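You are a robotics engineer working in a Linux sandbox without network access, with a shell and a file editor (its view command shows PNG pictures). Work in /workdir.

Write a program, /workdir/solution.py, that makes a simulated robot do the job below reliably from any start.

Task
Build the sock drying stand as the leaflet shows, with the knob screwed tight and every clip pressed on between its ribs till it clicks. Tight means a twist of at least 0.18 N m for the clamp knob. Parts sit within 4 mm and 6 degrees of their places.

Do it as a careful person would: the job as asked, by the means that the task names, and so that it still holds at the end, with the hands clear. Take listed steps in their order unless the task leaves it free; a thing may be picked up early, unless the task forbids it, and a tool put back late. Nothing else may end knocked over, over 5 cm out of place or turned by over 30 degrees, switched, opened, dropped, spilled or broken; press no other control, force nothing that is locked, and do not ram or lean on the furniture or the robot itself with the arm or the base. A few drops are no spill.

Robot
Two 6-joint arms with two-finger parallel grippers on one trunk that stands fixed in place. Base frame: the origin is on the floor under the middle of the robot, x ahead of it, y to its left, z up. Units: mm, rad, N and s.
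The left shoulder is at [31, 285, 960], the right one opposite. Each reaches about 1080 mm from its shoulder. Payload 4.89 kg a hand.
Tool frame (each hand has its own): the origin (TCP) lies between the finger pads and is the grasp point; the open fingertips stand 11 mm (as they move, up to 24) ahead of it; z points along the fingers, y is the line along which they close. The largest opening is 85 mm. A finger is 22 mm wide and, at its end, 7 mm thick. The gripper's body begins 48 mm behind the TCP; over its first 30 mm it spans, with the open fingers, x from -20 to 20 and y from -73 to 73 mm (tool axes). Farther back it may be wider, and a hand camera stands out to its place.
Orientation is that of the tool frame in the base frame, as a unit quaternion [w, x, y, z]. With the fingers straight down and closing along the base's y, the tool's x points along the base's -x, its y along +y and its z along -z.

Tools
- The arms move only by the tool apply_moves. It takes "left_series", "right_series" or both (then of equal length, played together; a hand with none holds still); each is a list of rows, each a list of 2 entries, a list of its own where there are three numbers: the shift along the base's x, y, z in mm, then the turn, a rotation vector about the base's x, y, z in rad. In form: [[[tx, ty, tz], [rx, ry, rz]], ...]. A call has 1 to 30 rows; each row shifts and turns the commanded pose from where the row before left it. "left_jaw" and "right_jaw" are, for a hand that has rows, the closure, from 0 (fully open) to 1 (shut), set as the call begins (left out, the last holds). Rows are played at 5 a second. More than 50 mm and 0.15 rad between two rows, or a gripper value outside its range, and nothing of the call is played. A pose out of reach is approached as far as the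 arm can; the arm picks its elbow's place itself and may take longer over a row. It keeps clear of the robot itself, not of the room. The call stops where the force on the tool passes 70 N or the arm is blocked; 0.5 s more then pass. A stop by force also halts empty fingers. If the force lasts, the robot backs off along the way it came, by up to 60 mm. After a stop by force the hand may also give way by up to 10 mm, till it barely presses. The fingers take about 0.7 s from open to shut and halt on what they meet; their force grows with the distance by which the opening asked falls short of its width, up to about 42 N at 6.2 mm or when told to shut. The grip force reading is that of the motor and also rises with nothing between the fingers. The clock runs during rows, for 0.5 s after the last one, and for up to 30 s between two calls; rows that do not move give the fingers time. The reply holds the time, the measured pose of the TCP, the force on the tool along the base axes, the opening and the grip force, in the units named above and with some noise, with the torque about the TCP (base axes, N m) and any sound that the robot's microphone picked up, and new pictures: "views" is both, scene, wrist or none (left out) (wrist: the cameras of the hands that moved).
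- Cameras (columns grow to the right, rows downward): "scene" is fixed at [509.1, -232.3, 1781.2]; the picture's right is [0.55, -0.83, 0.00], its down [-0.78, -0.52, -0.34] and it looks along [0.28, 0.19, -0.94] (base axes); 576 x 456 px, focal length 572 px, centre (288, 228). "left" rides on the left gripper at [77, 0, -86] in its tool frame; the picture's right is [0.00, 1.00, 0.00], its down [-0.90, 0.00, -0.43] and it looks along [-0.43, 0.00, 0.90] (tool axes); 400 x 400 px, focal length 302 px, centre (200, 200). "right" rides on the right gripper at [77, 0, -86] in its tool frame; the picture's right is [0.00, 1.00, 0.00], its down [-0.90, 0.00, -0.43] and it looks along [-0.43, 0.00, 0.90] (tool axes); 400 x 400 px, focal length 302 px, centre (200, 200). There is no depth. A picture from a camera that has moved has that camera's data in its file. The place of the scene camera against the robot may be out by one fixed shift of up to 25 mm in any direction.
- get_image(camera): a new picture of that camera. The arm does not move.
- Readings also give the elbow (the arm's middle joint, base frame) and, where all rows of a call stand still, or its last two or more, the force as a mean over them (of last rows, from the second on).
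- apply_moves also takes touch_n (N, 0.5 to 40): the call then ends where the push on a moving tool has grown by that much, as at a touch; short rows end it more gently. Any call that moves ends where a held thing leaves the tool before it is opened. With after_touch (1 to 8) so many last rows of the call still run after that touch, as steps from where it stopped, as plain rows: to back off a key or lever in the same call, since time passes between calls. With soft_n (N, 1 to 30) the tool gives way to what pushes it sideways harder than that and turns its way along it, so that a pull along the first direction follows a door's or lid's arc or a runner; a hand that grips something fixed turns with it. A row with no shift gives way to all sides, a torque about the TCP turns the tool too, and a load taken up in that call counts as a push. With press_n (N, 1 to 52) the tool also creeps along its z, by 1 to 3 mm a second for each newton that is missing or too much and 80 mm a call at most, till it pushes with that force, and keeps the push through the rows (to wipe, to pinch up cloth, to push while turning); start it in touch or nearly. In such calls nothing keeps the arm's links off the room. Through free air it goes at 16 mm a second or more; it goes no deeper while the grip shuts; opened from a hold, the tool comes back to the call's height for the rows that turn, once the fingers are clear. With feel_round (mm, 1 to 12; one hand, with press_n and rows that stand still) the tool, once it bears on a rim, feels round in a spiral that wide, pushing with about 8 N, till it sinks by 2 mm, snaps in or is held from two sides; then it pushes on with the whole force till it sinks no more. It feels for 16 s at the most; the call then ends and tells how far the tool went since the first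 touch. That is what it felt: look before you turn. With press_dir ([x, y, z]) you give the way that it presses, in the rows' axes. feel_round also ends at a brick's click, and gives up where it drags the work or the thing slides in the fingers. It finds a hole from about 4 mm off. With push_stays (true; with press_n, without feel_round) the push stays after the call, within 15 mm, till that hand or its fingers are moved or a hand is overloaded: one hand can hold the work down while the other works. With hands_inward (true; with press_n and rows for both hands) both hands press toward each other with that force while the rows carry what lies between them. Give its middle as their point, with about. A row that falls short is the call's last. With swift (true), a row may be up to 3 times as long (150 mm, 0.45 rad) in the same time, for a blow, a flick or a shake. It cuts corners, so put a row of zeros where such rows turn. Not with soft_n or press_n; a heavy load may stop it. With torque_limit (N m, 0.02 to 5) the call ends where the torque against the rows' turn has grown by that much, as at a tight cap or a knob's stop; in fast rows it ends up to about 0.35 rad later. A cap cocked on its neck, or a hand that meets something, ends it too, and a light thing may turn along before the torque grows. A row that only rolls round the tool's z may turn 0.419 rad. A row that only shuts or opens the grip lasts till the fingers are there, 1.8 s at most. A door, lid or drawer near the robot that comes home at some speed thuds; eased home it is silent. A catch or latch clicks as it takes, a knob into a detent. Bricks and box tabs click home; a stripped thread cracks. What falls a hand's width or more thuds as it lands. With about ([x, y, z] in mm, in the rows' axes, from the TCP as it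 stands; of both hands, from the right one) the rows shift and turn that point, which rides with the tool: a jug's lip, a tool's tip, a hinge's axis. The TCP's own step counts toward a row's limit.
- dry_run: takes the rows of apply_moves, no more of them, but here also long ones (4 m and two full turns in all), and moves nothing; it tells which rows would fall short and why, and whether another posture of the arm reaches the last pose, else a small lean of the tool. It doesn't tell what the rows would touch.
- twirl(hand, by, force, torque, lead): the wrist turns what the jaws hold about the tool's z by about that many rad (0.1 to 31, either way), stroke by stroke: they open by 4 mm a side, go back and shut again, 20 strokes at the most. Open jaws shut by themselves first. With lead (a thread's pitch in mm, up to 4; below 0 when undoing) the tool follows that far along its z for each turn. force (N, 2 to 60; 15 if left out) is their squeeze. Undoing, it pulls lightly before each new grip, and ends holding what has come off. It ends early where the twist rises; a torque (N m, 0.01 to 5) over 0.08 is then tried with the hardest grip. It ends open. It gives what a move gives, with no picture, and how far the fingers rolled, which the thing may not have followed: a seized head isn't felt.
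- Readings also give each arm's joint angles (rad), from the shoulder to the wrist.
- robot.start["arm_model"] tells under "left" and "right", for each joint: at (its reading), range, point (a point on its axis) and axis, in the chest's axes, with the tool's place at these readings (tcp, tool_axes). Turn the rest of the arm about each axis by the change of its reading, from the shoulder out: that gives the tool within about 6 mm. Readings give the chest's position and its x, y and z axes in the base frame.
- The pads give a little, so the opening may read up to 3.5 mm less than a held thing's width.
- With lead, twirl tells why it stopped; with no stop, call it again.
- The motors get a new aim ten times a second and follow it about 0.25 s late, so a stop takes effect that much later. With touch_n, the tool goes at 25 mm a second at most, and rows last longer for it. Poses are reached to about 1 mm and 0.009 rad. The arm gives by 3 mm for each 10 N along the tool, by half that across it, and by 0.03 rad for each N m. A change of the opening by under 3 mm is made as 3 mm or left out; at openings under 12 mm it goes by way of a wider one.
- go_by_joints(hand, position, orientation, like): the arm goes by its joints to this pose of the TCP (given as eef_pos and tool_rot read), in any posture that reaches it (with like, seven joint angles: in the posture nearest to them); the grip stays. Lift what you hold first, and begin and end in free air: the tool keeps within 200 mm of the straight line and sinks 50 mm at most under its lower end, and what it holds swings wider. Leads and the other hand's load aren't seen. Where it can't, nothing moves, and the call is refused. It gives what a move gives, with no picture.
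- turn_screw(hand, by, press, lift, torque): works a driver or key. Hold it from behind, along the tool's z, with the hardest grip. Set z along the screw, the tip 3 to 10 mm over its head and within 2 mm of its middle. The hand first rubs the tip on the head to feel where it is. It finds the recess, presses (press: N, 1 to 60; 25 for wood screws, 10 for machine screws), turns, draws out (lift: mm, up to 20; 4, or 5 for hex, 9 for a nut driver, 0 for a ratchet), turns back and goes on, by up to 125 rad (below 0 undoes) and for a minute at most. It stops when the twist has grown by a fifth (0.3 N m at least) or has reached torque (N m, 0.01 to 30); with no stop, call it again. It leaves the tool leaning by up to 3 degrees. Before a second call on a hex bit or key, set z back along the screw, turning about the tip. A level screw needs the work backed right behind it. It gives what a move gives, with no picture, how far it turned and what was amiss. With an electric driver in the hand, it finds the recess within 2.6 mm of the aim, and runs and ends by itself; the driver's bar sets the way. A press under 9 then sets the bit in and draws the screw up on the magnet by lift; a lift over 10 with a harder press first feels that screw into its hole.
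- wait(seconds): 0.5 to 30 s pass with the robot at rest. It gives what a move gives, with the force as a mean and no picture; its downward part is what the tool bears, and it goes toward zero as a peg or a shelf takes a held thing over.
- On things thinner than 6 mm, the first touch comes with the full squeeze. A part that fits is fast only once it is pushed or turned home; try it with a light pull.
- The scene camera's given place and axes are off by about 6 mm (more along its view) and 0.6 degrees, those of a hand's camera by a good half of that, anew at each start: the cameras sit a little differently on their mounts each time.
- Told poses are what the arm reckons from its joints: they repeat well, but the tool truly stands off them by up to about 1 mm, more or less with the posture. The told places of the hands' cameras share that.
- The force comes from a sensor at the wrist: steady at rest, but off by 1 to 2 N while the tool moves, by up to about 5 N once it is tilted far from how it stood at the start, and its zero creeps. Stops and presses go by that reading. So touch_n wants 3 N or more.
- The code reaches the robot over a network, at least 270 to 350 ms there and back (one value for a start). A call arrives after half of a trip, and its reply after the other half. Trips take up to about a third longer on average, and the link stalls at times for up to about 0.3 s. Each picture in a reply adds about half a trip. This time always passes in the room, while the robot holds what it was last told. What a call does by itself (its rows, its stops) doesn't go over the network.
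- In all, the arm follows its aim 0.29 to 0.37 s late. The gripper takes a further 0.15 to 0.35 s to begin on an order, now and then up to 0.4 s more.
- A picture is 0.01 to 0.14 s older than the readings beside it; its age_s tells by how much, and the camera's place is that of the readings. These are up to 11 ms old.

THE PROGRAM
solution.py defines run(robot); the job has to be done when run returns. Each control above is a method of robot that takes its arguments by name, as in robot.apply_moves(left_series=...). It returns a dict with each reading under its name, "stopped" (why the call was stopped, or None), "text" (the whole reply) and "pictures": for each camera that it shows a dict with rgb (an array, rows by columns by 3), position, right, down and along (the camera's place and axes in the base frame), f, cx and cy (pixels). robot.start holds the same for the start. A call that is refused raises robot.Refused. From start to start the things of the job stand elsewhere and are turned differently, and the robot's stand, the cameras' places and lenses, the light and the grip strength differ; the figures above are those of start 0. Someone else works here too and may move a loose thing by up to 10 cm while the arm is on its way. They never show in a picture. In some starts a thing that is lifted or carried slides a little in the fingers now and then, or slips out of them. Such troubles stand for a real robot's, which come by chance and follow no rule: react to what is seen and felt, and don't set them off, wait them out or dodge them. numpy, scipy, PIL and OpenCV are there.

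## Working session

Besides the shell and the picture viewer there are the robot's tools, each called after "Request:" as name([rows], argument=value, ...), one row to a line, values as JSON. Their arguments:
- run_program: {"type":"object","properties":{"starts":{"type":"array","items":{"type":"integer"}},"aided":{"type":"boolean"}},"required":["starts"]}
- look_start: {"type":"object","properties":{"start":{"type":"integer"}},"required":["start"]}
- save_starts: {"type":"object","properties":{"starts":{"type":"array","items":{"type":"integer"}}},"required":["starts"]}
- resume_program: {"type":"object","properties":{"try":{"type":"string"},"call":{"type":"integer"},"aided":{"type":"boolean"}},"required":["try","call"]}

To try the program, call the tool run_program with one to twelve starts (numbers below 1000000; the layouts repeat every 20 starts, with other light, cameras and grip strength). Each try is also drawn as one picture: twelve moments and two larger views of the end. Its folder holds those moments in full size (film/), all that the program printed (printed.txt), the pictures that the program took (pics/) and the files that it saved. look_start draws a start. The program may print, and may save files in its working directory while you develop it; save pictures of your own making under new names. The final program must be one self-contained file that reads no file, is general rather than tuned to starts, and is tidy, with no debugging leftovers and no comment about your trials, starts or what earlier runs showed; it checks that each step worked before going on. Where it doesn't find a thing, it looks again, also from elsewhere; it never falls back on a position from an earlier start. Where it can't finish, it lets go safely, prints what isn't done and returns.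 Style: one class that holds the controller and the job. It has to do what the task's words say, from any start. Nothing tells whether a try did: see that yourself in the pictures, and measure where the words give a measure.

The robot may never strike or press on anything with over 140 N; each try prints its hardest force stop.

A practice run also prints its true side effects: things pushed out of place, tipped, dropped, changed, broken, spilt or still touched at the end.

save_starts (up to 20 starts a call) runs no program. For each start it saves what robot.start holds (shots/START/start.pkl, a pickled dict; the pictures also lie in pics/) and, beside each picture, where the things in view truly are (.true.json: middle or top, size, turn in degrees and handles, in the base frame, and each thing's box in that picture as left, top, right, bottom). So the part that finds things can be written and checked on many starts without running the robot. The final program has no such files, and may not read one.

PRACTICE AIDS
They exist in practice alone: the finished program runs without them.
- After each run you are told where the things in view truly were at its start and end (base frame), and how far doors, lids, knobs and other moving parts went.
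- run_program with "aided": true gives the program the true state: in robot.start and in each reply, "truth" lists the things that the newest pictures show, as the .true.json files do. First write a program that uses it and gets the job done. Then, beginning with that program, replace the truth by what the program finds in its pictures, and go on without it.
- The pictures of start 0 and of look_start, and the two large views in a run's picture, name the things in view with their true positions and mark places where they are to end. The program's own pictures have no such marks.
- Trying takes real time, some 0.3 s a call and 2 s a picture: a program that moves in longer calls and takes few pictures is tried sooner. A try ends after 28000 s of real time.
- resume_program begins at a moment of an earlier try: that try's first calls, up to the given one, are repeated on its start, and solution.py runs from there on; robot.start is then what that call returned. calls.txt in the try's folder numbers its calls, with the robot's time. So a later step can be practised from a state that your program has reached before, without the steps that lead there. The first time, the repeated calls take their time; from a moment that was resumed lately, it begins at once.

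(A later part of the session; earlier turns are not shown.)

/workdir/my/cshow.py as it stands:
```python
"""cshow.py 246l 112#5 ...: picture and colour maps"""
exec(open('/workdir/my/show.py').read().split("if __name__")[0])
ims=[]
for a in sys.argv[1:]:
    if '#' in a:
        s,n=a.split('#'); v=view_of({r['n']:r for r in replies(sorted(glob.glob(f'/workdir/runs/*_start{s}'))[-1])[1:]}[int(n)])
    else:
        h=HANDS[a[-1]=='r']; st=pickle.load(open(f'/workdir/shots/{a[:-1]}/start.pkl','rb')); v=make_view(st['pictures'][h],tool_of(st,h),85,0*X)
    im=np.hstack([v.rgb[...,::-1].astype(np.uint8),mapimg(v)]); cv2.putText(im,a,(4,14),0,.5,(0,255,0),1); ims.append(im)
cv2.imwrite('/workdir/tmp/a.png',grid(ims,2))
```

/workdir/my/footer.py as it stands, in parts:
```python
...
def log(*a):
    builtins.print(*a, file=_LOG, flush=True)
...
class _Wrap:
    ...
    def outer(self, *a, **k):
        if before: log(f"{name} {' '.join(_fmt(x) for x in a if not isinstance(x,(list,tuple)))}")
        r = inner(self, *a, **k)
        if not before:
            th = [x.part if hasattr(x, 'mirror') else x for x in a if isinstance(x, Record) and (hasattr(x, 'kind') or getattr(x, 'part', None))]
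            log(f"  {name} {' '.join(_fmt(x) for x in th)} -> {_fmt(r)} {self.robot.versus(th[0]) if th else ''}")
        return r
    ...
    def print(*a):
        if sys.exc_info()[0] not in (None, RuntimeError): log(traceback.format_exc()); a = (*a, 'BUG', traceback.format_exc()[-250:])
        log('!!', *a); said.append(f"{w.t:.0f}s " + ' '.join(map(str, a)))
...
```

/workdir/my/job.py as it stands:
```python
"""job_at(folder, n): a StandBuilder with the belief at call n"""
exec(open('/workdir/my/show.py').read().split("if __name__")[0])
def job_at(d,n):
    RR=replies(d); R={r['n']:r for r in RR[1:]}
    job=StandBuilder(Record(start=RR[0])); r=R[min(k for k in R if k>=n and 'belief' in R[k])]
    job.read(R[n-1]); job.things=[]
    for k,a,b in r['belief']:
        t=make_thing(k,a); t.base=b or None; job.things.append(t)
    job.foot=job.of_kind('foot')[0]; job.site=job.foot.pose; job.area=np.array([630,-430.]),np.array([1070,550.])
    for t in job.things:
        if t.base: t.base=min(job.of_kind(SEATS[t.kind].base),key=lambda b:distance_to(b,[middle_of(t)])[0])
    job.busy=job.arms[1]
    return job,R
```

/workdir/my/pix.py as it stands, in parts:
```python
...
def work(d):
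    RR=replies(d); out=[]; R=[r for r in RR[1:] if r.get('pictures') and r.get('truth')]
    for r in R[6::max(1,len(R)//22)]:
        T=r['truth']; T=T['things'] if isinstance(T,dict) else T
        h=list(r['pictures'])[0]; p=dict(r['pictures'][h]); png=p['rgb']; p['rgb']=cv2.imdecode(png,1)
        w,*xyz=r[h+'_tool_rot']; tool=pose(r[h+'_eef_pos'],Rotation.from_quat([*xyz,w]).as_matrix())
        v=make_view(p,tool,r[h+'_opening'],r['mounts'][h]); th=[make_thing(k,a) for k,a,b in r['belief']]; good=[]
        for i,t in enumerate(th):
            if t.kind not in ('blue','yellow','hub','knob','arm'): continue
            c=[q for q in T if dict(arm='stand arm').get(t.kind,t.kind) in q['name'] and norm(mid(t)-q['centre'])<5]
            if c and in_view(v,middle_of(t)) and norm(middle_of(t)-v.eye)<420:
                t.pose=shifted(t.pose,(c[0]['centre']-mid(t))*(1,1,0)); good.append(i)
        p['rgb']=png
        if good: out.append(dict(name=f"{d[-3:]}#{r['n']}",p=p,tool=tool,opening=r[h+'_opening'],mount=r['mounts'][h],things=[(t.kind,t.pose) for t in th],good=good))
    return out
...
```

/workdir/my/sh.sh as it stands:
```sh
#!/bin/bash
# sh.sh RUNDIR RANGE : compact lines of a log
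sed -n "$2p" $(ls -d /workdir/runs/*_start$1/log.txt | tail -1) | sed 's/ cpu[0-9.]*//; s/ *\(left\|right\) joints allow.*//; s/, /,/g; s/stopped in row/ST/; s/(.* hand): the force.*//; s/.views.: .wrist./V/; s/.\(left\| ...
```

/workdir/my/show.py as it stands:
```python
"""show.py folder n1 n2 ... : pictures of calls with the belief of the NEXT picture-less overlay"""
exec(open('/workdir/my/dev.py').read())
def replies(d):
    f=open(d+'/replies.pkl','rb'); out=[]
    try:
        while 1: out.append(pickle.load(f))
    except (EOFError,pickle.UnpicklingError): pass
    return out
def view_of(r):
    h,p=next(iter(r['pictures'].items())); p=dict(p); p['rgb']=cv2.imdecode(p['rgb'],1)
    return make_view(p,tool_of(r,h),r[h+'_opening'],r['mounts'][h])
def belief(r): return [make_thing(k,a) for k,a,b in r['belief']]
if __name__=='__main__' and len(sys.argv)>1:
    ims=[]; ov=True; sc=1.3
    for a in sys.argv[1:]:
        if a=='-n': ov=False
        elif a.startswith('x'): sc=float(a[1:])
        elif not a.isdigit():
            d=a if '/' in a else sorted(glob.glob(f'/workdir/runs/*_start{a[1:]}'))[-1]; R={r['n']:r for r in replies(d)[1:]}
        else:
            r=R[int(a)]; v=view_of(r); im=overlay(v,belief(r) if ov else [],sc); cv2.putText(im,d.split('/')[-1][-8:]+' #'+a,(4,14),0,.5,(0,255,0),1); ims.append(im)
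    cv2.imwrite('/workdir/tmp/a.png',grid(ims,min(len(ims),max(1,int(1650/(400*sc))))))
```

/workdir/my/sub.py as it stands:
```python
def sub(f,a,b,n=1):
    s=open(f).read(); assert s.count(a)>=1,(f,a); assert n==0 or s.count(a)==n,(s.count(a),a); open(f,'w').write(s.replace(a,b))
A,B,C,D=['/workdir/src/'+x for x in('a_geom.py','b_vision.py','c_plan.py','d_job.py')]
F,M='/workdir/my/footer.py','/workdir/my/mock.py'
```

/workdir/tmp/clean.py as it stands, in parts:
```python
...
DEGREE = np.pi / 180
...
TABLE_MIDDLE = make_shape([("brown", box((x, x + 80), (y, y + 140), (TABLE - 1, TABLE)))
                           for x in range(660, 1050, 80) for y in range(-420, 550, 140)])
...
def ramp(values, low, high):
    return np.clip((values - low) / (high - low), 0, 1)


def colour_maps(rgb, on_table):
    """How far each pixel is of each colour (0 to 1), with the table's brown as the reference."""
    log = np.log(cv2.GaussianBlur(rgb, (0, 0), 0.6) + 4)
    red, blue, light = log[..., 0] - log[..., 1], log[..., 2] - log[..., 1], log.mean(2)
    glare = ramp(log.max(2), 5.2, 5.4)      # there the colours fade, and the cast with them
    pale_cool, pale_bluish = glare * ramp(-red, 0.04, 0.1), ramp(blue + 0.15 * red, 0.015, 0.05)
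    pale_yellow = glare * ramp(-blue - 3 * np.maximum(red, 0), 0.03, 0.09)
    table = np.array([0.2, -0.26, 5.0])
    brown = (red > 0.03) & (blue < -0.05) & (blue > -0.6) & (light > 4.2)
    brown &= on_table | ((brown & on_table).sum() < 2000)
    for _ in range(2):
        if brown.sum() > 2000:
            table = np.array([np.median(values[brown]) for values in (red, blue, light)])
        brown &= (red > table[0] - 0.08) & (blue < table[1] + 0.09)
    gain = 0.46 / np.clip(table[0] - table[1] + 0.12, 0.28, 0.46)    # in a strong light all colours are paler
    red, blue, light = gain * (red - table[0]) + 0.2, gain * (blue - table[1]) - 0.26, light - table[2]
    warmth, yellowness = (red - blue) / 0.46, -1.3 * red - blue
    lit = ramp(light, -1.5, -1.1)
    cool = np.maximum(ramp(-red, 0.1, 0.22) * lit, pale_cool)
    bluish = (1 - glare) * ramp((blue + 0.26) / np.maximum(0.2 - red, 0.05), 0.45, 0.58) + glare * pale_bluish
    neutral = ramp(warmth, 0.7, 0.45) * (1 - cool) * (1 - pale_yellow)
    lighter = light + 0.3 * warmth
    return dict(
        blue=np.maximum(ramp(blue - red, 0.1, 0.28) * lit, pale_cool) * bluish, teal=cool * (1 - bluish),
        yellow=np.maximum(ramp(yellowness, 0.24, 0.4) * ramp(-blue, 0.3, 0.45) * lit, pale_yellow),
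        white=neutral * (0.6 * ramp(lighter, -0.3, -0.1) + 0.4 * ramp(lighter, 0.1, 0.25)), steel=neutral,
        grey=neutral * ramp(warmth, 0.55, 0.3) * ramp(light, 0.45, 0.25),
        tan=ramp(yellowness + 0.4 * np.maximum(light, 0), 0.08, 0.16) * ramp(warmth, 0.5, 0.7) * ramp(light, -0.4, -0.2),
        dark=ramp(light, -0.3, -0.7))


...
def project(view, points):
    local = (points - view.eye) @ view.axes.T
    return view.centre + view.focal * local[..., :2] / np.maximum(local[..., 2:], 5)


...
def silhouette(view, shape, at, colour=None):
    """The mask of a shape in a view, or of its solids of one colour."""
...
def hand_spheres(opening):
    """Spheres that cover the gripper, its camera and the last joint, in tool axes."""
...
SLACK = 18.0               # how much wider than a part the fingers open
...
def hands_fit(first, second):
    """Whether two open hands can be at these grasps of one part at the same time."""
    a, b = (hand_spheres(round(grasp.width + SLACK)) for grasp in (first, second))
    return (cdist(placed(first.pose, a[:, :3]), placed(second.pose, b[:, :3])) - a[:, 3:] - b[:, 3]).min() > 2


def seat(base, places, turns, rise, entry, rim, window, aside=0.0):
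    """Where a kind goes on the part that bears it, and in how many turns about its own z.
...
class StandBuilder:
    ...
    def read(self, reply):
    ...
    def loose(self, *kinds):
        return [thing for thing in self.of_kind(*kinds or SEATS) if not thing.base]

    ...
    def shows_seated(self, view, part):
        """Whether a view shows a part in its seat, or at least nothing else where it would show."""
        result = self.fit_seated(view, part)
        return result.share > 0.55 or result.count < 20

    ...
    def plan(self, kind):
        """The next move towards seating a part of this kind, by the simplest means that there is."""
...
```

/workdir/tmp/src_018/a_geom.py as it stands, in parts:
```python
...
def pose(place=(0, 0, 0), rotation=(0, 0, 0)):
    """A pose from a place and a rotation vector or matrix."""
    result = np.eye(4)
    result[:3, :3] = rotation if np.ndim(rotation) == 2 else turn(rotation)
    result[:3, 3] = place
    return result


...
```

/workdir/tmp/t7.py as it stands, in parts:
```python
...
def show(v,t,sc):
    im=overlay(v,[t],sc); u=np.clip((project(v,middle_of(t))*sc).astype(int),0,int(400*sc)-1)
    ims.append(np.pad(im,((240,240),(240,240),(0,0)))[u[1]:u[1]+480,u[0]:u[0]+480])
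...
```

View /workdir/tmp/a.png

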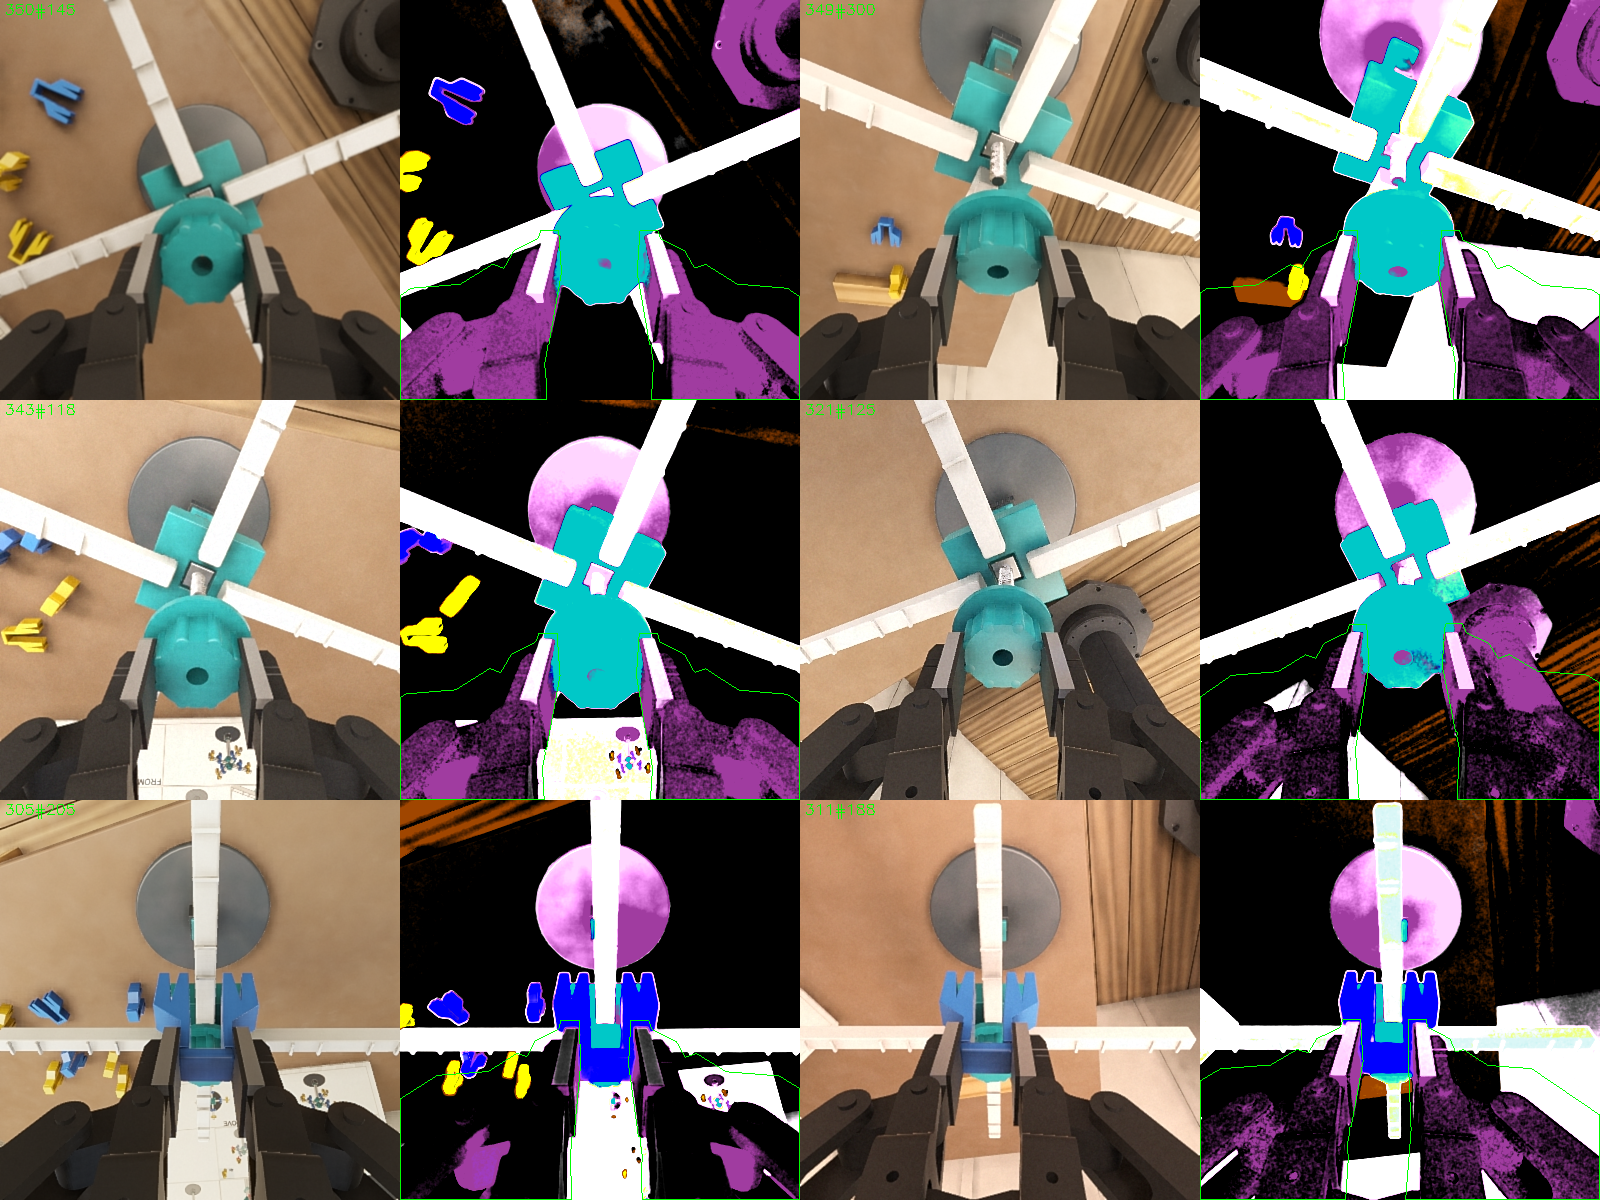

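```bash
cd /workdir && grep -n "Setback" runs/018_start348/log.txt | head -n 12; n=$(grep -n "arm is nowhere" runs/018_start348/log.txt | cut -d: -f1); my/sh.sh 348 $((n-28)),$((n+14)) 130
```

```text
123:!! Setback: the arm did not stay in its seat.
141:!! Setback: the arm slipped out of the hand.
169:!! Setback: the arm is nowhere to be seen.
304:!! Setback: the knob slipped out of the hand.
325:!! Setback: the fingers did not get the knob.
343:!! Setback: the fingers did not get the knob.
361:!! Setback: the fingers did not get the knob.
379:!! Setback: the fingers did not get the knob.
409:!! Setback: the fingers did not get the knob.
427:!! Setback: the fingers did not get the knob.
445:!! Setback: the fingers did not get the knob.
463:!! Setback: the fingers did not get the knob.
!! Setback: the arm slipped out of the hand.
search 
  found_seated arm@[804.0,180.0,914.0] -> False err[-10.6,-44.6,188.4] yaw-138/150.0 tilt45/90
    #75 t248.5 r n16 {} p[519.9,-449.9,1049.8] F[0.5,0.7,-0.3] Tz0.0 o0.0 g21.0
    #76 t252.2 l n13 {V,j0.0} p[761.4,140.4,961.8] F[0.1,0.1,0.1] Tz0.01 o85.2 g0.0
  refit batten@[841.0,268.0,740.0] -> fit(n149 s0.55 w0.41) 
    #77 t255.9 l n8 {V,j0.0} p[712.3,58.1,956.2] F[0.4,-0.1,0.5] Tz0.01 o85.2 g0.0
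    #78 t263.1 l n8 {V,j0.0} p[700.0,160.1,1019.9] F[-0.1,-0.4,-0.1] Tz0.01 o85.2 g0.0
  refit batten@[840.0,266.0,740.0] -> fit(n142 s0.87 w0.82) 
    #79 t269.9 l n9 {V,j0.0} p[870.7,183.3,1006.8] F[0.6,-0.1,0.5] Tz-0.02 o85.2 g0.0
  refit batten@[841.0,267.0,740.0] -> fit(n144 s0.86 w0.72) 
    #80 t273.8 l n9 {V,j0.0} p[699.8,-60.5,1020.6] F[0.3,-0.3,-0.2] Tz0.0 o85.2 g0.0
    #81 t278.2 l n5 {V,j0.0} p[711.0,58.9,956.4] F[0.4,-0.5,0.3] Tz0.0 o85.2 g0.1
  refit batten@[841.0,267.0,740.0] -> fit(n125 s0.17 w0.16) 
    #82 t285.4 l n10 {V,j0.0} p[700.4,379.7,1019.2] F[0.1,-0.6,0.1] Tz0.0 o85.2 g0.0
  refit batten@[842.0,267.0,740.0] -> fit(n108 s0.91 w0.73) 
    #83 t289.3 l n13 {V,j0.0} p[877.5,-20.8,1007.5] F[0.9,0.2,0.8] Tz-0.04 o85.2 g0.1
    #84 t295.1 l n12 {V,j0.0} p[867.6,383.6,1007.2] F[0.9,-0.2,0.7] Tz-0.01 o85.2 g0.1
  refit batten@[842.0,265.0,740.0] -> fit(n151 s0.57 w0.37) 
    #85 t298.1 l n8 {} p[519.2,449.8,1050.4] F[0.3,-0.1,0.3] Tz0.01 o85.2 g0.0
    #86 t301.0 r n9 {V,j0.0} p[699.9,-279.8,1019.8] F[0.3,0.0,-0.1] Tz-0.01 o85.2 g0.1
    #87 t306.7 r n9 {V,j0.0} p[868.0,-292.6,1007.7] F[0.5,-0.2,-0.6] Tz0.03 o85.2 g0.1
    #88 t309.9 r n9 {} p[520.7,-450.9,1049.9] F[0.6,-0.1,-0.6] Tz-0.01 o84.8 g0.1
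    #89 t312.6 l n8 {V,j0.0} p[699.9,600.4,1020.1] F[0.3,-0.2,-0.1] Tz0.02 o85.2 g0.0
    #90 t315.2 l n6 {V,j0.0} p[868.8,583.4,1007.2] F[0.4,0.3,0.8] Tz-0.03 o85.2 g0.0
    #91 t319.3 l n9 {} p[519.9,449.5,1050.6] F[-0.1,0.1,0.7] Tz0.01 o85.2 g0.1
    #92 t321.8 r n7 {V,j0.0} p[699.9,-499.8,1019.7] F[-0.3,0.1,-0.6] Tz-0.01 o85.2 g0.1
    #93 t325.0 r n9 {V,j0.0} p[867.9,-492.9,1008.2] F[0.0,-0.4,-0.1] Tz0.03 o85.2 g0.1
!! Setback: the arm is nowhere to be seen.
search 
  found_seated arm@[804.0,180.0,914.0] -> False err[49.4,82.4,188.4] yaw-138/-163.0 tilt45/90
    #94 t328.2 r n9 {} p[520.2,-449.9,1050.1] F[0.5,0.6,0.1] Tz-0.02 o85.2 g0.0
    #95 t331.9 l n13 {V,j0.0} p[761.8,140.4,961.7] F[0.3,-0.1,0.8] Tz0.02 o85.2 g0.1
  refit batten@[842.0,267.0,740.0] -> fit(n157 s0.75 w0.60) 
    #96 t335.8 l n8 {V,j0.0} p[702.2,67.3,959.4] F[0.4,-0.1,0.5] Tz0.02 o85.2 g0.1
    #97 t341.2 l n8 {V,j0.0} p[700.2,159.9,1019.7] F[0.3,-0.5,-0.1] Tz0.01 o85.2 g0.0
  refit batten@[842.0,267.0,740.0] -> fit(n138 s0.82 w0.78) 
    #98 t344.8 l n8 {V,j0.0} p[713.0,57.7,956.1] F[0.3,-0.4,0.4] Tz0.0 o85.2 g0.0
  refit batten@[842.0,267.0,740.0] -> fit(n124 s0.12 w0.09) 
    #99 t351.2 l n20 {V,j0.0} p[736.8,103.8,886.6] F[0.3,-0.7,0.2] Tz0.0 o85.2 g0.0
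  second_look arm@[770.0,78.0,746.0] -> [771.8,77.4,746.0] hd-162.6 up[0.0,1.0,-0.0] err[-0.3,0.3,0.0] yaw-163/-163.0 tilt90/90
  restore arm@[772.0,77.0,746.0] -> None err[1.1,-0.5,0.0] yaw-163/-163.0 tilt90/90
carry_out plan(arm@[772.0,77.0,746.0] up[0.0,1.0,-0.0] left w14 dir[0.0,-0.0,-1.0] cost0.2 HANDOVER@[748.0,99.0,961.0] seat@[717.0
```

```bash
cd /workdir && export OPENBLAS_NUM_THREADS=1; python my/cshow.py 348#76 348#77 348#78 348#81 2>&1 | tail -n 3; python - <<'E'
exec(open('/workdir/my/show.py').read().split("if __name__")[0])
R={r['n']:r for r in replies('/workdir/runs/018_start348')[1:]}
for n in (68,76,77,78,81):
    v=view_of(R[n]); 
    P=np.array([[772,77,752.]])+np.outer(np.linspace(20,120,6),[np.cos(-163*DEGREE),np.sin(-163*DEGREE),0])
    px=project(v,P).round().astype(int).clip(0,399) if n>68 else np.array([[195,y] for y in range(170,300,25)])
    l=np.log(v.rgb+4); r=l[...,0]-l[...,1]; b=l[...,2]-l[...,1]; on=(silhouette(v,TABLE_MIDDLE,np.eye(4))>0)&(r>.03)&(b<-.05)
    print(n,v.rgb[px[:,1],px[:,0]].astype(int).tolist(),np.median(v.rgb[on],0),np.median(r[on]).round(2),np.median(b[on]).round(2))
E
```

```text
68 [[228, 248, 252], [231, 255, 253], [239, 255, 255], [234, 255, 255], [234, 255, 254], [226, 247, 253]] [161. 143. 116.] 0.11 -0.2
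76 [[147, 142, 126], [159, 155, 138], [170, 164, 151], [179, 179, 170], [255, 255, 255], [255, 255, 254]] [164. 146. 117.] 0.11 -0.21
77 [[155, 160, 153], [170, 181, 174], [176, 184, 178], [172, 184, 181], [183, 197, 194], [196, 208, 208]] [144. 127. 101.] 0.12 -0.22
78 [[143, 144, 134], [184, 189, 185], [196, 203, 202], [192, 201, 197], [196, 205, 203], [186, 194, 190]] [155. 140. 113.] 0.1 -0.2
81 [[137, 134, 121], [160, 163, 152], [189, 197, 190], [176, 179, 169], [168, 172, 162], [200, 206, 199]] [147. 130. 102.] 0.12 -0.23
```

View /workdir/tmp/a.png

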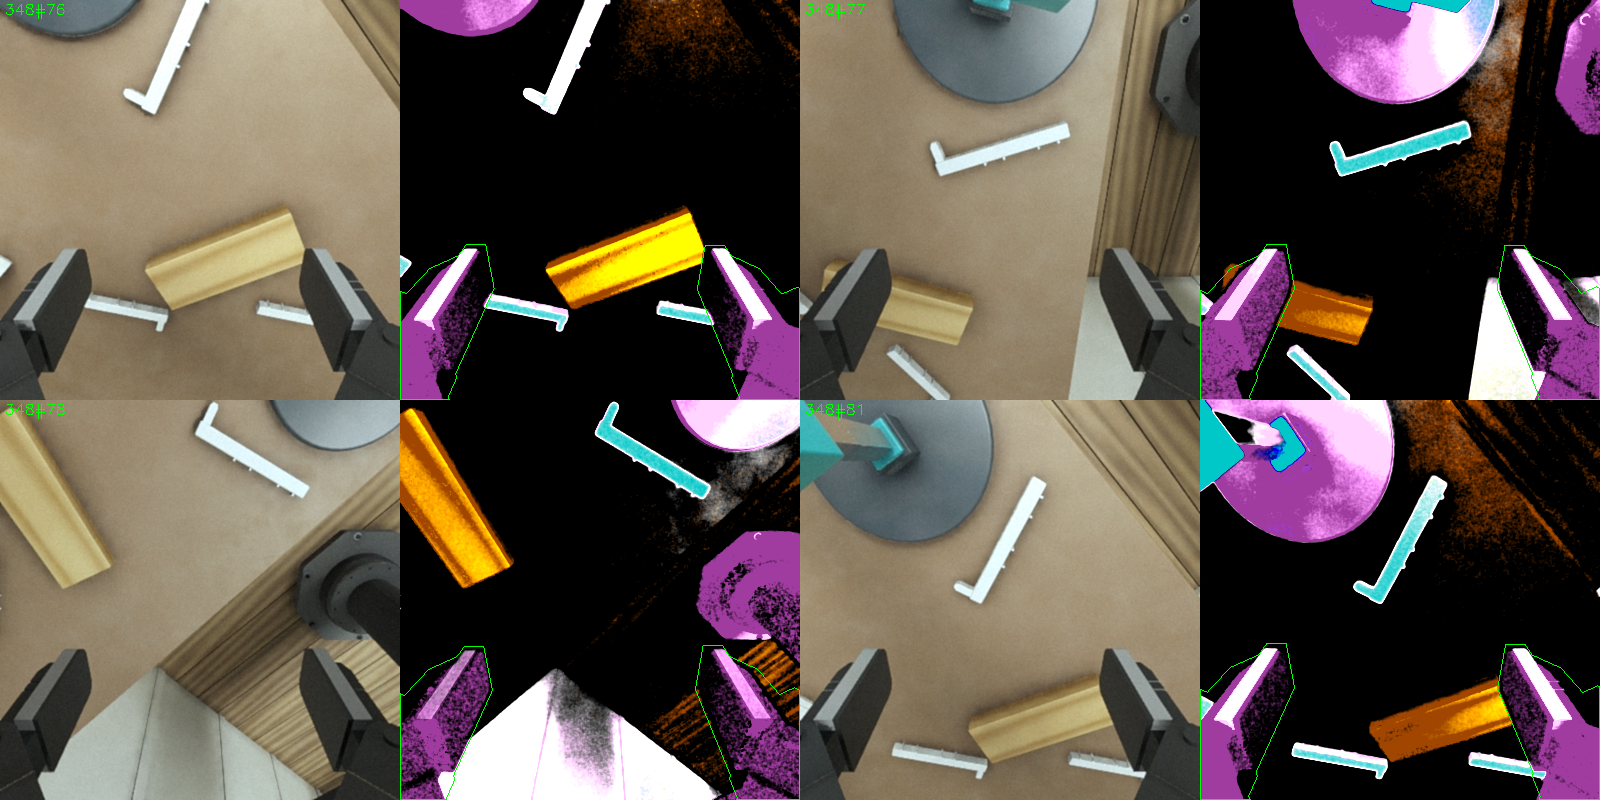

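```bash
cd /workdir && export OPENBLAS_NUM_THREADS=1; sed -i "s/if r.get('pictures') and r.get('truth')\]/if r.get('pictures') and r.get('truth') and r[list(r['pictures'])[0]+'_grasp_force']<5]/; s/R\[6::max(1,len(R)\/\/22)\]/R[6::1 if d[-3:] in ('346','348','112') else max(1,len(R)\/\/18)]/" my/pix.py && python my/pix.py && echo BEFORE && python my/pix2.py && python my/colour.py
python - <<'E'
exec(open('/workdir/my/sub.py').read())
sub(B,'''    pale_cool, pale_bluish = glare * ramp(-red, 0.04, 0.1), ramp(blue + 0.15 * red, 0.015, 0.05)
    pale_yellow = glare * ramp(-blue - 3 * np.maximum(red, 0), 0.03, 0.09)
''','''    burnt = ramp(log[..., 2], 5.47, 5.52)   # there blue and teal look the same
    raw_red, pale_bluish = red, ramp(blue + 0.15 * red, 0.015, 0.05)
    pale_yellow = glare * ramp(-blue - 3 * np.maximum(red, 0), 0.03, 0.09)
''')
sub(B,'''    lit = ramp(light, -1.5, -1.1)
''','''    lit, pale_cool = ramp(light, -1.5, -1.1), glare * ramp(-np.maximum(red, raw_red), 0.04, 0.1)
''')
sub(B,'''        blue=np.maximum(ramp(blue - red, 0.1, 0.28) * lit, pale_cool) * bluish, teal=cool * (1 - bluish),
''','''        blue=np.maximum(ramp(blue - red, 0.1, 0.28) * lit, pale_cool) * np.maximum(bluish, burnt),
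        teal=cool * (1 - bluish),
''')
E
echo AFTER; python my/pix2.py && python my/colour.py
```

```text
1017
BEFORE
arm    n762 share [0.08 0.71 0.96] 102#83:0.02 316#96:0.02 107#67:0.03 119#64:0.03 112#85:0.03
    own [0.03 0.7  0.97] 102#83:0.00 107#67:0.00 112#85:0.00 119#81:0.00 312#115:0.00
  wrong [0.48 0.05 0.  ] 348#84:0.74 348#134:0.66 348#23:0.66 348#60:0.59 348#100:0.59
blue   n839 share [0.47 0.76 0.95] 346#237:0.29 346#238:0.34 112#118:0.37 346#498:0.41 346#275:0.42
    own [0.23 0.62 1.  ] 346#237:0.05 112#147:0.18 346#278:0.18 346#274:0.18 346#275:0.19
  wrong [0.68 0.33 0.  ] 346#237:0.95 112#147:0.82 346#274:0.82 346#278:0.81 346#498:0.81
hub    n266 share [0.45 0.75 0.95] 114#180:0.05 345#130:0.12 305#141:0.19 343#90:0.59 305#86:0.64
    own [0.49 0.8  0.95] 345#130:0.05 305#141:0.11 114#180:0.35 311#25:0.57 343#90:0.64
  wrong [0.06 0.02 0.  ] 326#284:0.11 325#33:0.09 347#278:0.08 350#115:0.05 112#75:0.03
knob   n171 share [0.66 0.76 0.89] 110#361:0.51 304#195:0.54 300#227:0.71 119#139:0.73 311#184:0.75
    own [0.89 0.95 0.98] 304#195:0.72 320#53:0.87 348#160:0.89 348#184:0.93 345#282:0.93
  wrong [0.04 0.01 0.  ] 304#195:0.21 320#53:0.10 311#16:0.01 316#171:0.01 117#196:0.01
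yellow n631 share [0.79 0.84 0.94] 346#501:0.59 323#44:0.59 346#155:0.70 112#112:0.74 110#361:0.75
    own [0.81 0.95 1.  ] 346#499:0.46 346#155:0.61 110#361:0.62 346#155:0.77 308#253:0.80
  wrong [0. 0. 0.] 348#265:0.00 102#159:0.00 102#226:0.00 102#226:0.00 102#226:0.00
arm     n 270 share [0.81 0.89 0.98] 254l:0.76 7l:0.77 246l:0.79 210l:0.81 | cover [0.62 0.75 0.94] 246l:0.49 208l:0.57 233l:0.60 246l:0.63 | area [2.5 3.3 4.3]
batten  n  63 share [0.5  0.62 0.79] 17l:0.48 279l:0.51 259l:0.52 236l:0.61 | cover [0.71 0.75 0.85] 233l:0.67 205l:0.73 277l:0.74 222l:0.75 | area [2.1 2.4 4. ]
blue    n 328 share [0.71 0.82 0.92] 243r:0.62 208r:0.68 243r:0.68 12r:0.70 | cover [0.78 0.94 0.98] 243r:0.44 243r:0.76 208r:0.77 12r:0.77 | area [2.6 3.2 4.7]
foot    n  13 share [0.78 0.81 0.93] 239l:0.77 247l:0.83 279l:0.87 278l:0.89 | cover [0.94 0.94 0.97] 247l:0.93 227l:0.94 239l:0.95 226l:0.97 | area [2.9 2.9 3.4]
hub     n  54 share [0.93 0.96 1.  ] 265r:0.93 221r:0.93 214r:0.96 274r:0.96 | cover [0.95 0.96 0.99] 10r:0.95 254r:0.95 270r:0.95 264r:0.97 | area [3.5 4.  4.4]
knob    n  18 share [0.87 0.88 0.95] 270r:0.87 274r:0.89 246r:0.91 258r:0.91 | cover [0.99 0.99 0.99] 254r:0.99 258r:0.99 246r:0.99 270r:0.99 | area [3.7 3.7 3.9]
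pole    n  82 share [0.92 0.94 0.97] 229l:0.92 249l:0.92 268l:0.93 238l:0.94 | cover [0.92 0.93 0.96] 229l:0.92 246l:0.93 239l:0.93 249l:0.93 | area [2.5 2.7 3.3]
table   n 197 share [1. 1. 1.] 237l:1.00 259r:1.00 243r:1.00 219r:1.00 | cover [0.92 0.98 1.  ] 243r:0.91 218l:0.92 218r:0.92 268l:0.96 | area [1. 1. 1.]
yellow  n 266 share [0.75 0.79 0.9 ] 216r:0.70 12r:0.73 256r:0.74 17r:0.75 | cover [0.81 0.91 0.99] 223r:0.77 266r:0.78 223r:0.78 275r:0.82 | area [3.5 4.  5.8]
AFTER
arm    n762 share [0.08 0.71 0.96] 102#83:0.02 316#96:0.02 107#67:0.03 119#64:0.03 112#85:0.03
    own [0.04 0.77 0.97] 102#83:0.00 107#67:0.00 112#85:0.00 119#81:0.00 312#115:0.00
  wrong [0.09 0.03 0.  ] 322#274:0.23 346#499:0.16 329#44:0.16 346#497:0.15 316#228:0.15
blue   n840 share [0.75 0.85 0.95] 345#282:0.54 346#352:0.58 346#369:0.61 346#319:0.63 346#335:0.63
    own [0.77 0.92 1.  ] 324#45:0.51 345#282:0.54 346#222:0.63 102#159:0.69 102#215:0.70
  wrong [0.73 0.33 0.  ] 346#237:0.94 346#274:0.87 346#498:0.81 346#496:0.81 112#147:0.79
hub    n266 share [0.44 0.75 0.95] 114#180:0.05 345#130:0.10 305#141:0.21 305#86:0.57 343#90:0.59
    own [0.55 0.8  0.95] 345#130:0.04 305#141:0.11 114#180:0.52 311#25:0.57 343#90:0.64
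  wrong [0.54 0.25 0.  ] 346#65:0.76 112#75:0.73 346#107:0.56 112#94:0.52 346#56:0.47
knob   n171 share [0.66 0.76 0.89] 110#361:0.51 304#195:0.54 300#227:0.72 119#139:0.75 346#222:0.75
    own [0.88 0.95 0.98] 304#195:0.72 320#53:0.86 348#160:0.89 345#282:0.90 348#184:0.93
  wrong [0.59 0.42 0.  ] 112#129:0.66 346#499:0.61 110#267:0.58 112#11:0.58 346#213:0.58
yellow n631 share [0.79 0.84 0.94] 346#501:0.59 323#44:0.59 346#155:0.70 112#112:0.74 110#361:0.75
    own [0.81 0.95 1.  ] 346#499:0.46 346#155:0.61 110#361:0.62 346#155:0.77 308#253:0.80
  wrong [0. 0. 0.] 348#265:0.00 102#159:0.00 102#226:0.00 102#226:0.00 102#226:0.00
arm     n 270 share [0.81 0.89 0.98] 254l:0.76 7l:0.77 246l:0.79 210l:0.81 | cover [0.62 0.75 0.94] 246l:0.49 208l:0.57 233l:0.60 246l:0.63 | area [2.5 3.3 4.3]
batten  n  63 share [0.5  0.62 0.79] 17l:0.48 279l:0.51 259l:0.52 236l:0.61 | cover [0.71 0.75 0.85] 233l:0.67 205l:0.73 277l:0.74 222l:0.75 | area [2.1 2.4 4. ]
blue    n 328 share [0.79 0.83 0.92] 208r:0.68 8r:0.77 244r:0.78 231r:0.78 | cover [0.89 0.94 0.98] 208r:0.77 223r:0.84 208r:0.87 243r:0.89 | area [2.7 3.2 4.7]
foot    n  13 share [0.78 0.81 0.93] 239l:0.77 247l:0.83 279l:0.87 278l:0.89 | cover [0.94 0.94 0.97] 247l:0.93 227l:0.94 239l:0.95 226l:0.97 | area [2.9 2.9 3.4]
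hub     n  54 share [0.93 0.96 1.  ] 265r:0.93 221r:0.93 214r:0.96 274r:0.96 | cover [0.95 0.96 0.99] 10r:0.95 254r:0.95 270r:0.95 264r:0.97 | area [3.5 4.  4.4]
knob    n  18 share [0.87 0.88 0.95] 270r:0.87 274r:0.89 246r:0.91 258r:0.91 | cover [0.99 0.99 0.99] 254r:0.99 258r:0.99 246r:0.99 270r:0.99 | area [3.7 3.7 3.9]
pole    n  82 share [0.92 0.94 0.97] 229l:0.92 249l:0.92 268l:0.93 238l:0.94 | cover [0.92 0.94 0.96] 246l:0.92 229l:0.92 249l:0.93 239l:0.93 | area [2.5 2.7 3.3]
table   n 197 share [1. 1. 1.] 237l:1.00 259r:1.00 243r:1.00 219r:1.00 | cover [0.92 0.98 1.  ] 243r:0.91 218l:0.92 218r:0.92 268l:0.96 | area [1. 1. 1.]
yellow  n 266 share [0.75 0.79 0.9 ] 216r:0.70 12r:0.73 256r:0.74 17r:0.75 | cover [0.81 0.91 0.99] 223r:0.77 266r:0.78 223r:0.78 275r:0.82 | area [3.5 4.  5.8]
```

```bash
cd /workdir && my/sh.sh 346 676,850 150 | grep -v "refit \(pole\|hub\|arm\)\|found_seated\|{V,j0.0}\|^search\|second_look" | cut -c1-165 | head -n 90
```

```text
!! Setback: the blue slipped out of the hand.
  refit batten@[835.0,392.0,740.0] -> fit(n151 s0.99 w0.98) 
  restore blue@[959.0,304.0,771.0] -> None err[2.2,3.0,0.2] yaw113/114.0 tilt113/113
carry_out plan(blue@[959.0,304.0,771.0] up[0.0,0.9,-0.4] left w16 dir[0.46,0.19,-0.87] cost1.8 HANDOVER@[740.0,325.0,1062.0] seat@[644.0,-43.0,920.0])
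    #314 t1066.5 l n14 {V,j0.6} p[952.4,300.4,831.9] F[0.7,-0.2,0.5] Tz0.03 o33.9 g0.1
  refit blue@[957.0,302.0,771.0] -> fit(n155 s0.85 w0.83) err[0.8,2.0,0.2] yaw113/114.0 tilt113/113
take left blue@[957.0,302.0,771.0] .
    #315 t1071.1 l n17 {T} p[984.2,313.8,769.0] F[0.6,0.0,0.7] Tz0.01 o33.9 g0.0
    #316 t1072.6 l n1 {j1.0} p[984.2,313.7,769.1] F[0.8,-0.2,0.9] Tz0.04 o16.1 g19.5
hand_over left plan(blue@[957.0,302.0,771.0] up[0.0,0.9,-0.4] left w16 dir[0.46,0.2,-0.87] cost1.8 HANDOVER@[740.0,325.0,1062.0] seat@[644.0,-43.0,920
    #317 t1079.6 l n30 {} p[772.5,298.6,971.4] F[0.2,0.5,1.0] Tz0.0 o16.1 g19.0
    #318 t1082.9 l n12 {V} p[740.3,302.0,1079.5] F[0.4,0.1,2.1] Tz-0.02 o16.1 g19.8
  see_held blue@[741.0,327.0,1059.0] -> None err[1.1,1.6,-1.2] yaw0/1.0 tilt71/72
    #319 t1088.1 r n20 {V,j0.54} p[741.3,222.8,1094.3] F[0.2,-1.3,-1.4] Tz0.05 o38.8 g0.0
  refit blue@[740.0,327.0,1060.0] -> fit(n82 s0.78 w0.65) err[-0.1,1.3,-0.8] yaw-0/1.0 tilt71/72
take right blue@[740.0,327.0,1060.0] .
    #320 t1091.7 r n12 {T} p[739.8,269.1,1079.3] F[-0.1,-1.6,-1.6] Tz0.01 o38.8 g0.2
    #321 t1097.6 r n1 {j1.0} p[739.9,268.9,1081.6] F[0.5,-1.0,2.6] Tz0.01 o27.6 g19.5
    #322 t1099.6 r n1 {j0.54} p[739.5,269.9,1081.9] F[0.7,1.6,0.3] Tz0.04 o39.2 g0.1
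    #323 t1101.2 r n3 {} p[739.6,221.9,1092.9] F[-0.2,-0.9,-2.4] Tz0.03 o39.2 g0.1
!! Setback: the fingers did not get the blue.
put_away left
let_go left
    #324 t1108.1 l n30 {T} p[740.4,302.5,932.2] F[0.3,-0.1,2.8] Tz0.01 o16.1 g19.9
    #325 t1115.3 l n30 {T} p[740.0,302.2,787.7] F[0.5,-0.1,2.9] Tz-0.03 o16.1 g19.9 ST 30 
    #326 t1116.8 l n1 {j0.6} p[740.1,302.3,787.6] F[-0.1,0.3,2.6] Tz0.07 o34.3 g0.1
    #327 t1119.0 l n6 {V} p[739.5,358.1,806.8] F[0.0,-0.1,2.2] Tz0.05 o34.3 g0.1
    #328 t1124.6 r n18 {} p[520.4,-449.7,1049.5] F[-0.4,-0.6,-1.0] Tz-0.01 o39.2 g0.0
  refit batten@[836.0,388.0,740.0] -> fit(n154 s0.54 w0.48) 
  restore blue@[745.0,291.0,771.0] -> None err[-0.7,-0.2,0.2] yaw1/1.0 tilt113/113
carry_out plan(blue@[745.0,291.0,771.0] up[-0.0,0.9,-0.4] left w16 dir[0.0,-0.26,-0.97] cost2.0 HANDOVER@[740.0,324.0,1058.0] seat@[644.0,-43.0,920.0]
    #331 t1139.0 l n20 {V,j0.6} p[745.1,277.1,839.8] F[-0.1,-0.1,0.4] Tz0.03 o33.9 g0.1
  refit blue@[745.0,293.0,771.0] -> fit(n138 s0.89 w0.84) err[-1.1,2.1,0.2] yaw-1/1.0 tilt113/113
take left blue@[745.0,293.0,771.0] .
    #332 t1143.6 l n17 {T} p[744.8,261.9,770.8] F[-0.1,-0.1,0.8] Tz0.02 o33.9 g0.0
    #333 t1145.3 l n1 {j1.0} p[744.8,261.9,770.9] F[0.0,-0.4,1.1] Tz0.02 o16.1 g19.4
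hand_over left plan(blue@[745.0,293.0,771.0] up[-0.0,0.9,-0.4] left w16 dir[-0.01,-0.26,-0.97] cost2.0 HANDOVER@[740.0,324.0,1058.0] seat@[644.0,-43.0
    #334 t1148.7 l n12 {V} p[740.8,303.2,1082.5] F[-0.2,-0.1,2.1] Tz0.05 o16.1 g19.8
  see_held blue@[740.0,324.0,1059.0] -> None err[-0.6,0.9,-0.1] yaw-0/0.0 tilt64/64
    #335 t1154.7 r n20 {V,j0.54} p[740.4,224.3,1107.1] F[0.5,-0.7,-1.4] Tz0.09 o39.2 g0.0
  refit blue@[740.0,324.0,1060.0] -> fit(n86 s0.68 w0.51) err[-1.2,0.7,0.0] yaw-0/0.0 tilt64/64
take right blue@[740.0,324.0,1060.0] .
    #336 t1158.3 r n12 {T} p[739.1,267.9,1085.9] F[0.4,-1.4,-1.4] Tz0.09 o39.2 g0.1
    #337 t1164.2 r n1 {j1.0} p[739.1,267.6,1088.2] F[0.2,-1.3,2.0] Tz0.07 o24.1 g20.1
    #338 t1165.8 r n1 {j0.54} p[738.4,268.3,1086.1] F[0.5,-1.0,-1.5] Tz0.13 o38.8 g0.0
    #339 t1167.3 r n3 {} p[739.7,224.1,1106.8] F[0.6,-0.5,-1.9] Tz0.1 o38.8 g0.1
!! Setback: the fingers did not get the blue.
put_away left
let_go left
    #340 t1174.3 l n30 {T} p[740.1,303.0,935.0] F[0.5,-0.5,2.6] Tz-0.01 o16.1 g20.1
    #341 t1181.3 l n30 {T} p[741.1,302.8,787.6] F[0.4,-0.3,2.2] Tz0.0 o16.1 g19.6
    #342 t1182.7 l n2 {T} p[741.1,302.4,783.2] F[0.4,-0.5,3.4] Tz0.03 o16.1 g19.8 ST 2 
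    #343 t1184.4 l n1 {j0.6} p[741.1,302.4,783.2] F[0.2,-0.2,2.8] Tz0.04 o34.3 g0.0
    #344 t1186.6 l n6 {V} p[741.6,356.6,809.6] F[-0.2,-0.1,2.4] Tz0.06 o34.3 g0.1
    #345 t1191.4 r n18 {} p[519.6,-450.5,1050.0] F[0.6,-0.9,-0.4] Tz0.01 o38.8 g0.0
  refit batten@[832.0,388.0,740.0] -> fit(n140 s0.97 w0.91) 
  restore blue@[739.0,293.0,771.0] -> None err[-1.9,1.1,0.2] yaw0/0.0 tilt113/113
carry_out plan(blue@[739.0,293.0,771.0] up[-0.0,0.9,-0.4] left w16 dir[0.0,-0.26,-0.97] cost1.7 HANDOVER@[740.0,324.0,1058.0] seat@[644.0,-43.0,920.0]
    #348 t1204.1 l n15 {V,j0.6} p[739.1,279.7,841.2] F[-0.2,-0.1,0.5] Tz0.02 o34.3 g0.1
  refit blue@[742.0,293.0,771.0] -> fit(n146 s0.91 w0.91) err[1.0,0.5,0.2] yaw-0/0.0 tilt113/113
take left blue@[742.0,293.0,771.0] .
    #349 t1208.7 l n17 {T} p[742.6,259.8,770.2] F[-0.6,-0.2,1.1] Tz0.05 o34.3 g0.0
    #350 t1210.4 l n1 {j1.0} p[742.6,259.9,770.1] F[-0.4,-0.2,1.2] Tz0.04 o16.1 g19.3
hand_over left plan(blue@[742.0,293.0,771.0] up[-0.0,0.9,-0.4] left w16 dir[-0.0,-0.26,-0.97] cost1.7 HANDOVER@[740.0,324.0,1058.0] seat@[644.0,-43.0,
    #351 t1213.8 l n12 {V} p[739.7,302.1,1083.4] F[0.6,-0.3,2.2] Tz-0.04 o16.1 g19.6
  see_held blue@[740.0,326.0,1057.0] -> None err[0.3,1.1,-1.0] yaw-0/0.0 tilt64/64
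    #352 t1219.1 r n20 {V,j0.54} p[740.2,228.0,1106.0] F[0.6,-1.5,-1.6] Tz0.14 o38.8 g0.2
  refit blue@[739.0,326.0,1058.0] -> fit(n82 s0.83 w0.71) err[-1.1,1.9,-0.6] yaw-0/0.0 tilt64/64
take right blue@[739.0,326.0,1058.0] .
    #353 t1222.6 r n12 {T} p[738.7,270.2,1085.1] F[0.8,-3.7,0.4] Tz0.13 o39.2 g0.3
    #354 t1228.6 r n1 {j1.0} p[738.4,270.3,1088.2] F[1.3,-3.0,7.5] Tz0.12 o28.7 g19.9
    #355 t1231.0 r n1 {j0.54} p[738.6,269.5,1089.6] F[0.6,-1.1,-1.9] Tz0.12 o39.2 g0.1
    #356 t1232.6 r n3 {} p[738.1,229.0,1100.6] F[0.6,-1.0,-1.0] Tz0.14 o39.2 g0.1
!! Setback: the fingers did not get the blue.
put_away left
let_go left
    #357 t1239.5 l n30 {T} p[739.9,302.0,936.0] F[0.2,-0.2,2.0] Tz0.03 o16.1 g20.1
    #358 t1246.5 l n30 {T} p[739.4,301.2,788.9] F[0.6,0.2,2.9] Tz-0.01 o16.1 g19.8
    #359 t1247.9 l n2 {T} p[739.2,302.1,785.7] F[0.0,-0.2,3.0] Tz0.04 o16.1 g19.5 ST 2 
    #360 t1249.5 l n1 {j0.6} p[739.2,302.1,785.8] F[0.0,0.0,2.7] Tz0.06 o34.3 g0.1
    #361 t1251.8 l n7 {V} p[739.6,388.1,828.3] F[-0.2,-0.3,1.9] Tz0.07 o34.3 g0.1
    #362 t1256.6 r n18 {} p[519.7,-450.1,1050.0] F[0.5,-0.8,-0.5] Tz-0.01 o39.2 g0.1
  refit batten@[832.0,388.0,740.0] -> fit(n140 s0.98 w0.93) 
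  restore blue@[737.0,296.0,771.0] -> None err[-2.1,0.8,0.2] yaw-1/0.0 tilt113/113
carry_out plan(blue@[737.0,296.0,771.0] up[-0.0,0.9,-0.4] left w16 dir[-0.0,-0.26,-0.97] cost1.5 HANDOVER@[740.0,324.0,1058.0] seat@[644.0,-43.0,920.0
    #365 t1268.4 l n14 {V,j0.6} p[736.5,282.7,840.9] F[-0.1,-0.6,0.5] Tz0.02 o33.6 g0.2
  refit blue@[739.0,297.0,771.0] -> fit(n137 s0.90 w0.85) err[-0.4,2.0,0.2] yaw-2/0.0 tilt113/113
take left blue@[739.0,297.0,771.0] .
    #366 t1273.0 l n17 {T} p[739.0,265.6,769.7] F[-0.1,0.0,1.0] Tz0.02 o33.6 g0.1
    #367 t1274.7 l n1 {j1.0} p[739.0,265.6,769.8] F[-0.1,-0.4,1.1] Tz0.02 o16.1 g19.7
```

```bash
cd /workdir && export OPENBLAS_NUM_THREADS=1; grep -n "knob" src/a_geom.py | head; sed -n 304,345p runs/018_start348/log.txt | grep -n "carry_out\|take\|left_jaw': 1.0\|right_jaw': 1.0" | cut -c1-220
python - <<'E'
exec(open('/workdir/my/sub.py').read())
sub(C,'''    """Whether two open hands can be at these grasps of one part at the same time."""
    a, b = (hand_spheres(round(grasp.width + SLACK)) for grasp in (first, second))
''','''    """Whether two hands, open or shut, can be at these grasps of one part at the same time."""
    a, b = (np.vstack([hand_spheres(round(grasp.width + more)) for more in (0, SLACK)]) for grasp in (first, second))
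''')
sub(D,"return result.share > 0.55 or result.count < 20","return result.share > 0.38 or result.count < 20")
E
cat > tmp/t346.py <<'E'
exec(open('/workdir/my/job.py').read())
import time
job,R=job_at('/workdir/runs/018_start346',314); job.tight=True; job.setbacks=5
print([(t.kind,t.pose[:3,3].round().tolist()) for t in job.loose()])
for i in range(4):
    t=time.time(); p=job.plan('blue'); print(round(time.time()-t,1),p.arm.name,getattr(p,'meeting',None) is not None,getattr(p,'seat',None) and p.seat.pose[:3,3].round(),getattr(p,'spot',np.eye(4))[:3].round(1).tolist(), (p.part.pose@p.grasp.pose)[:3,2].round(2))
    if p.seat: break
    p.part.pose=p.spot
E
python tmp/t346.py
```

```text
3:Foot, pole, hub, four arms, knob, blue clips on the inner slots, yellow clips on the outer ones.
173:    knob=make_shape([("teal", drum(24.2, (0, 4), 24)), ("teal", drum(16.3, (4, 22), 24))]
14:carry_out plan(knob@[857.0, -307.0, 764.0] up[-0.4, -0.9, -0.4] right w48 dir[-0.26, -0.03, -0.97] cost3.2 HANDOVER@[740.0, -310.0, 1065.0] seat@[713.0, -65.0, 975.0])
17:take right knob@[860.0, -305.0, 764.0] .
19:    #162 t570.6 cpu0.0 r n1 {'right_jaw': 1.0} p[861.1, -305.2, 778.5] F[1.2, 0.3, -0.4] Tz0.0 o44.5 g26.1  right joints allow a turn about the tool's z of: [3.142, -2.967]
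32:carry_out plan(knob@[858.0, -307.0, 764.0] up[-0.4, -0.9, -0.4] right w48 dir[-0.0, 0.0, -1.0] cost4.0 HANDOVER@[743.0, -309.0, 1064.0] seat@[713.0, -65.0, 975.0])
35:take right knob@[860.0, -305.0, 764.0] .
37:    #170 t599.9 cpu0.0 r n1 {'right_jaw': 1.0} p[858.8, -305.0, 778.6] F[0.4, -0.4, -0.9] Tz0.02 o44.5 g25.5  right joints allow a turn about the tool's z of: [3.142, -2.793]
[('yellow', [919.0, -308.0, 740.0]), ('yellow', [925.0, -237.0, 748.0]), ('yellow', [935.0, -160.0, 740.0]), ('yellow', [1041.0, -356.0, 740.0]), ('blue', [959.0, 304.0, 771.0])]
0.1 left True [644. -43. 920.] [[1.0, 0.0, 0.0, 0.0], [0.0, 1.0, 0.0, 0.0], [0.0, 0.0, 1.0, 0.0]] [ 0.46  0.19 -0.87]
```

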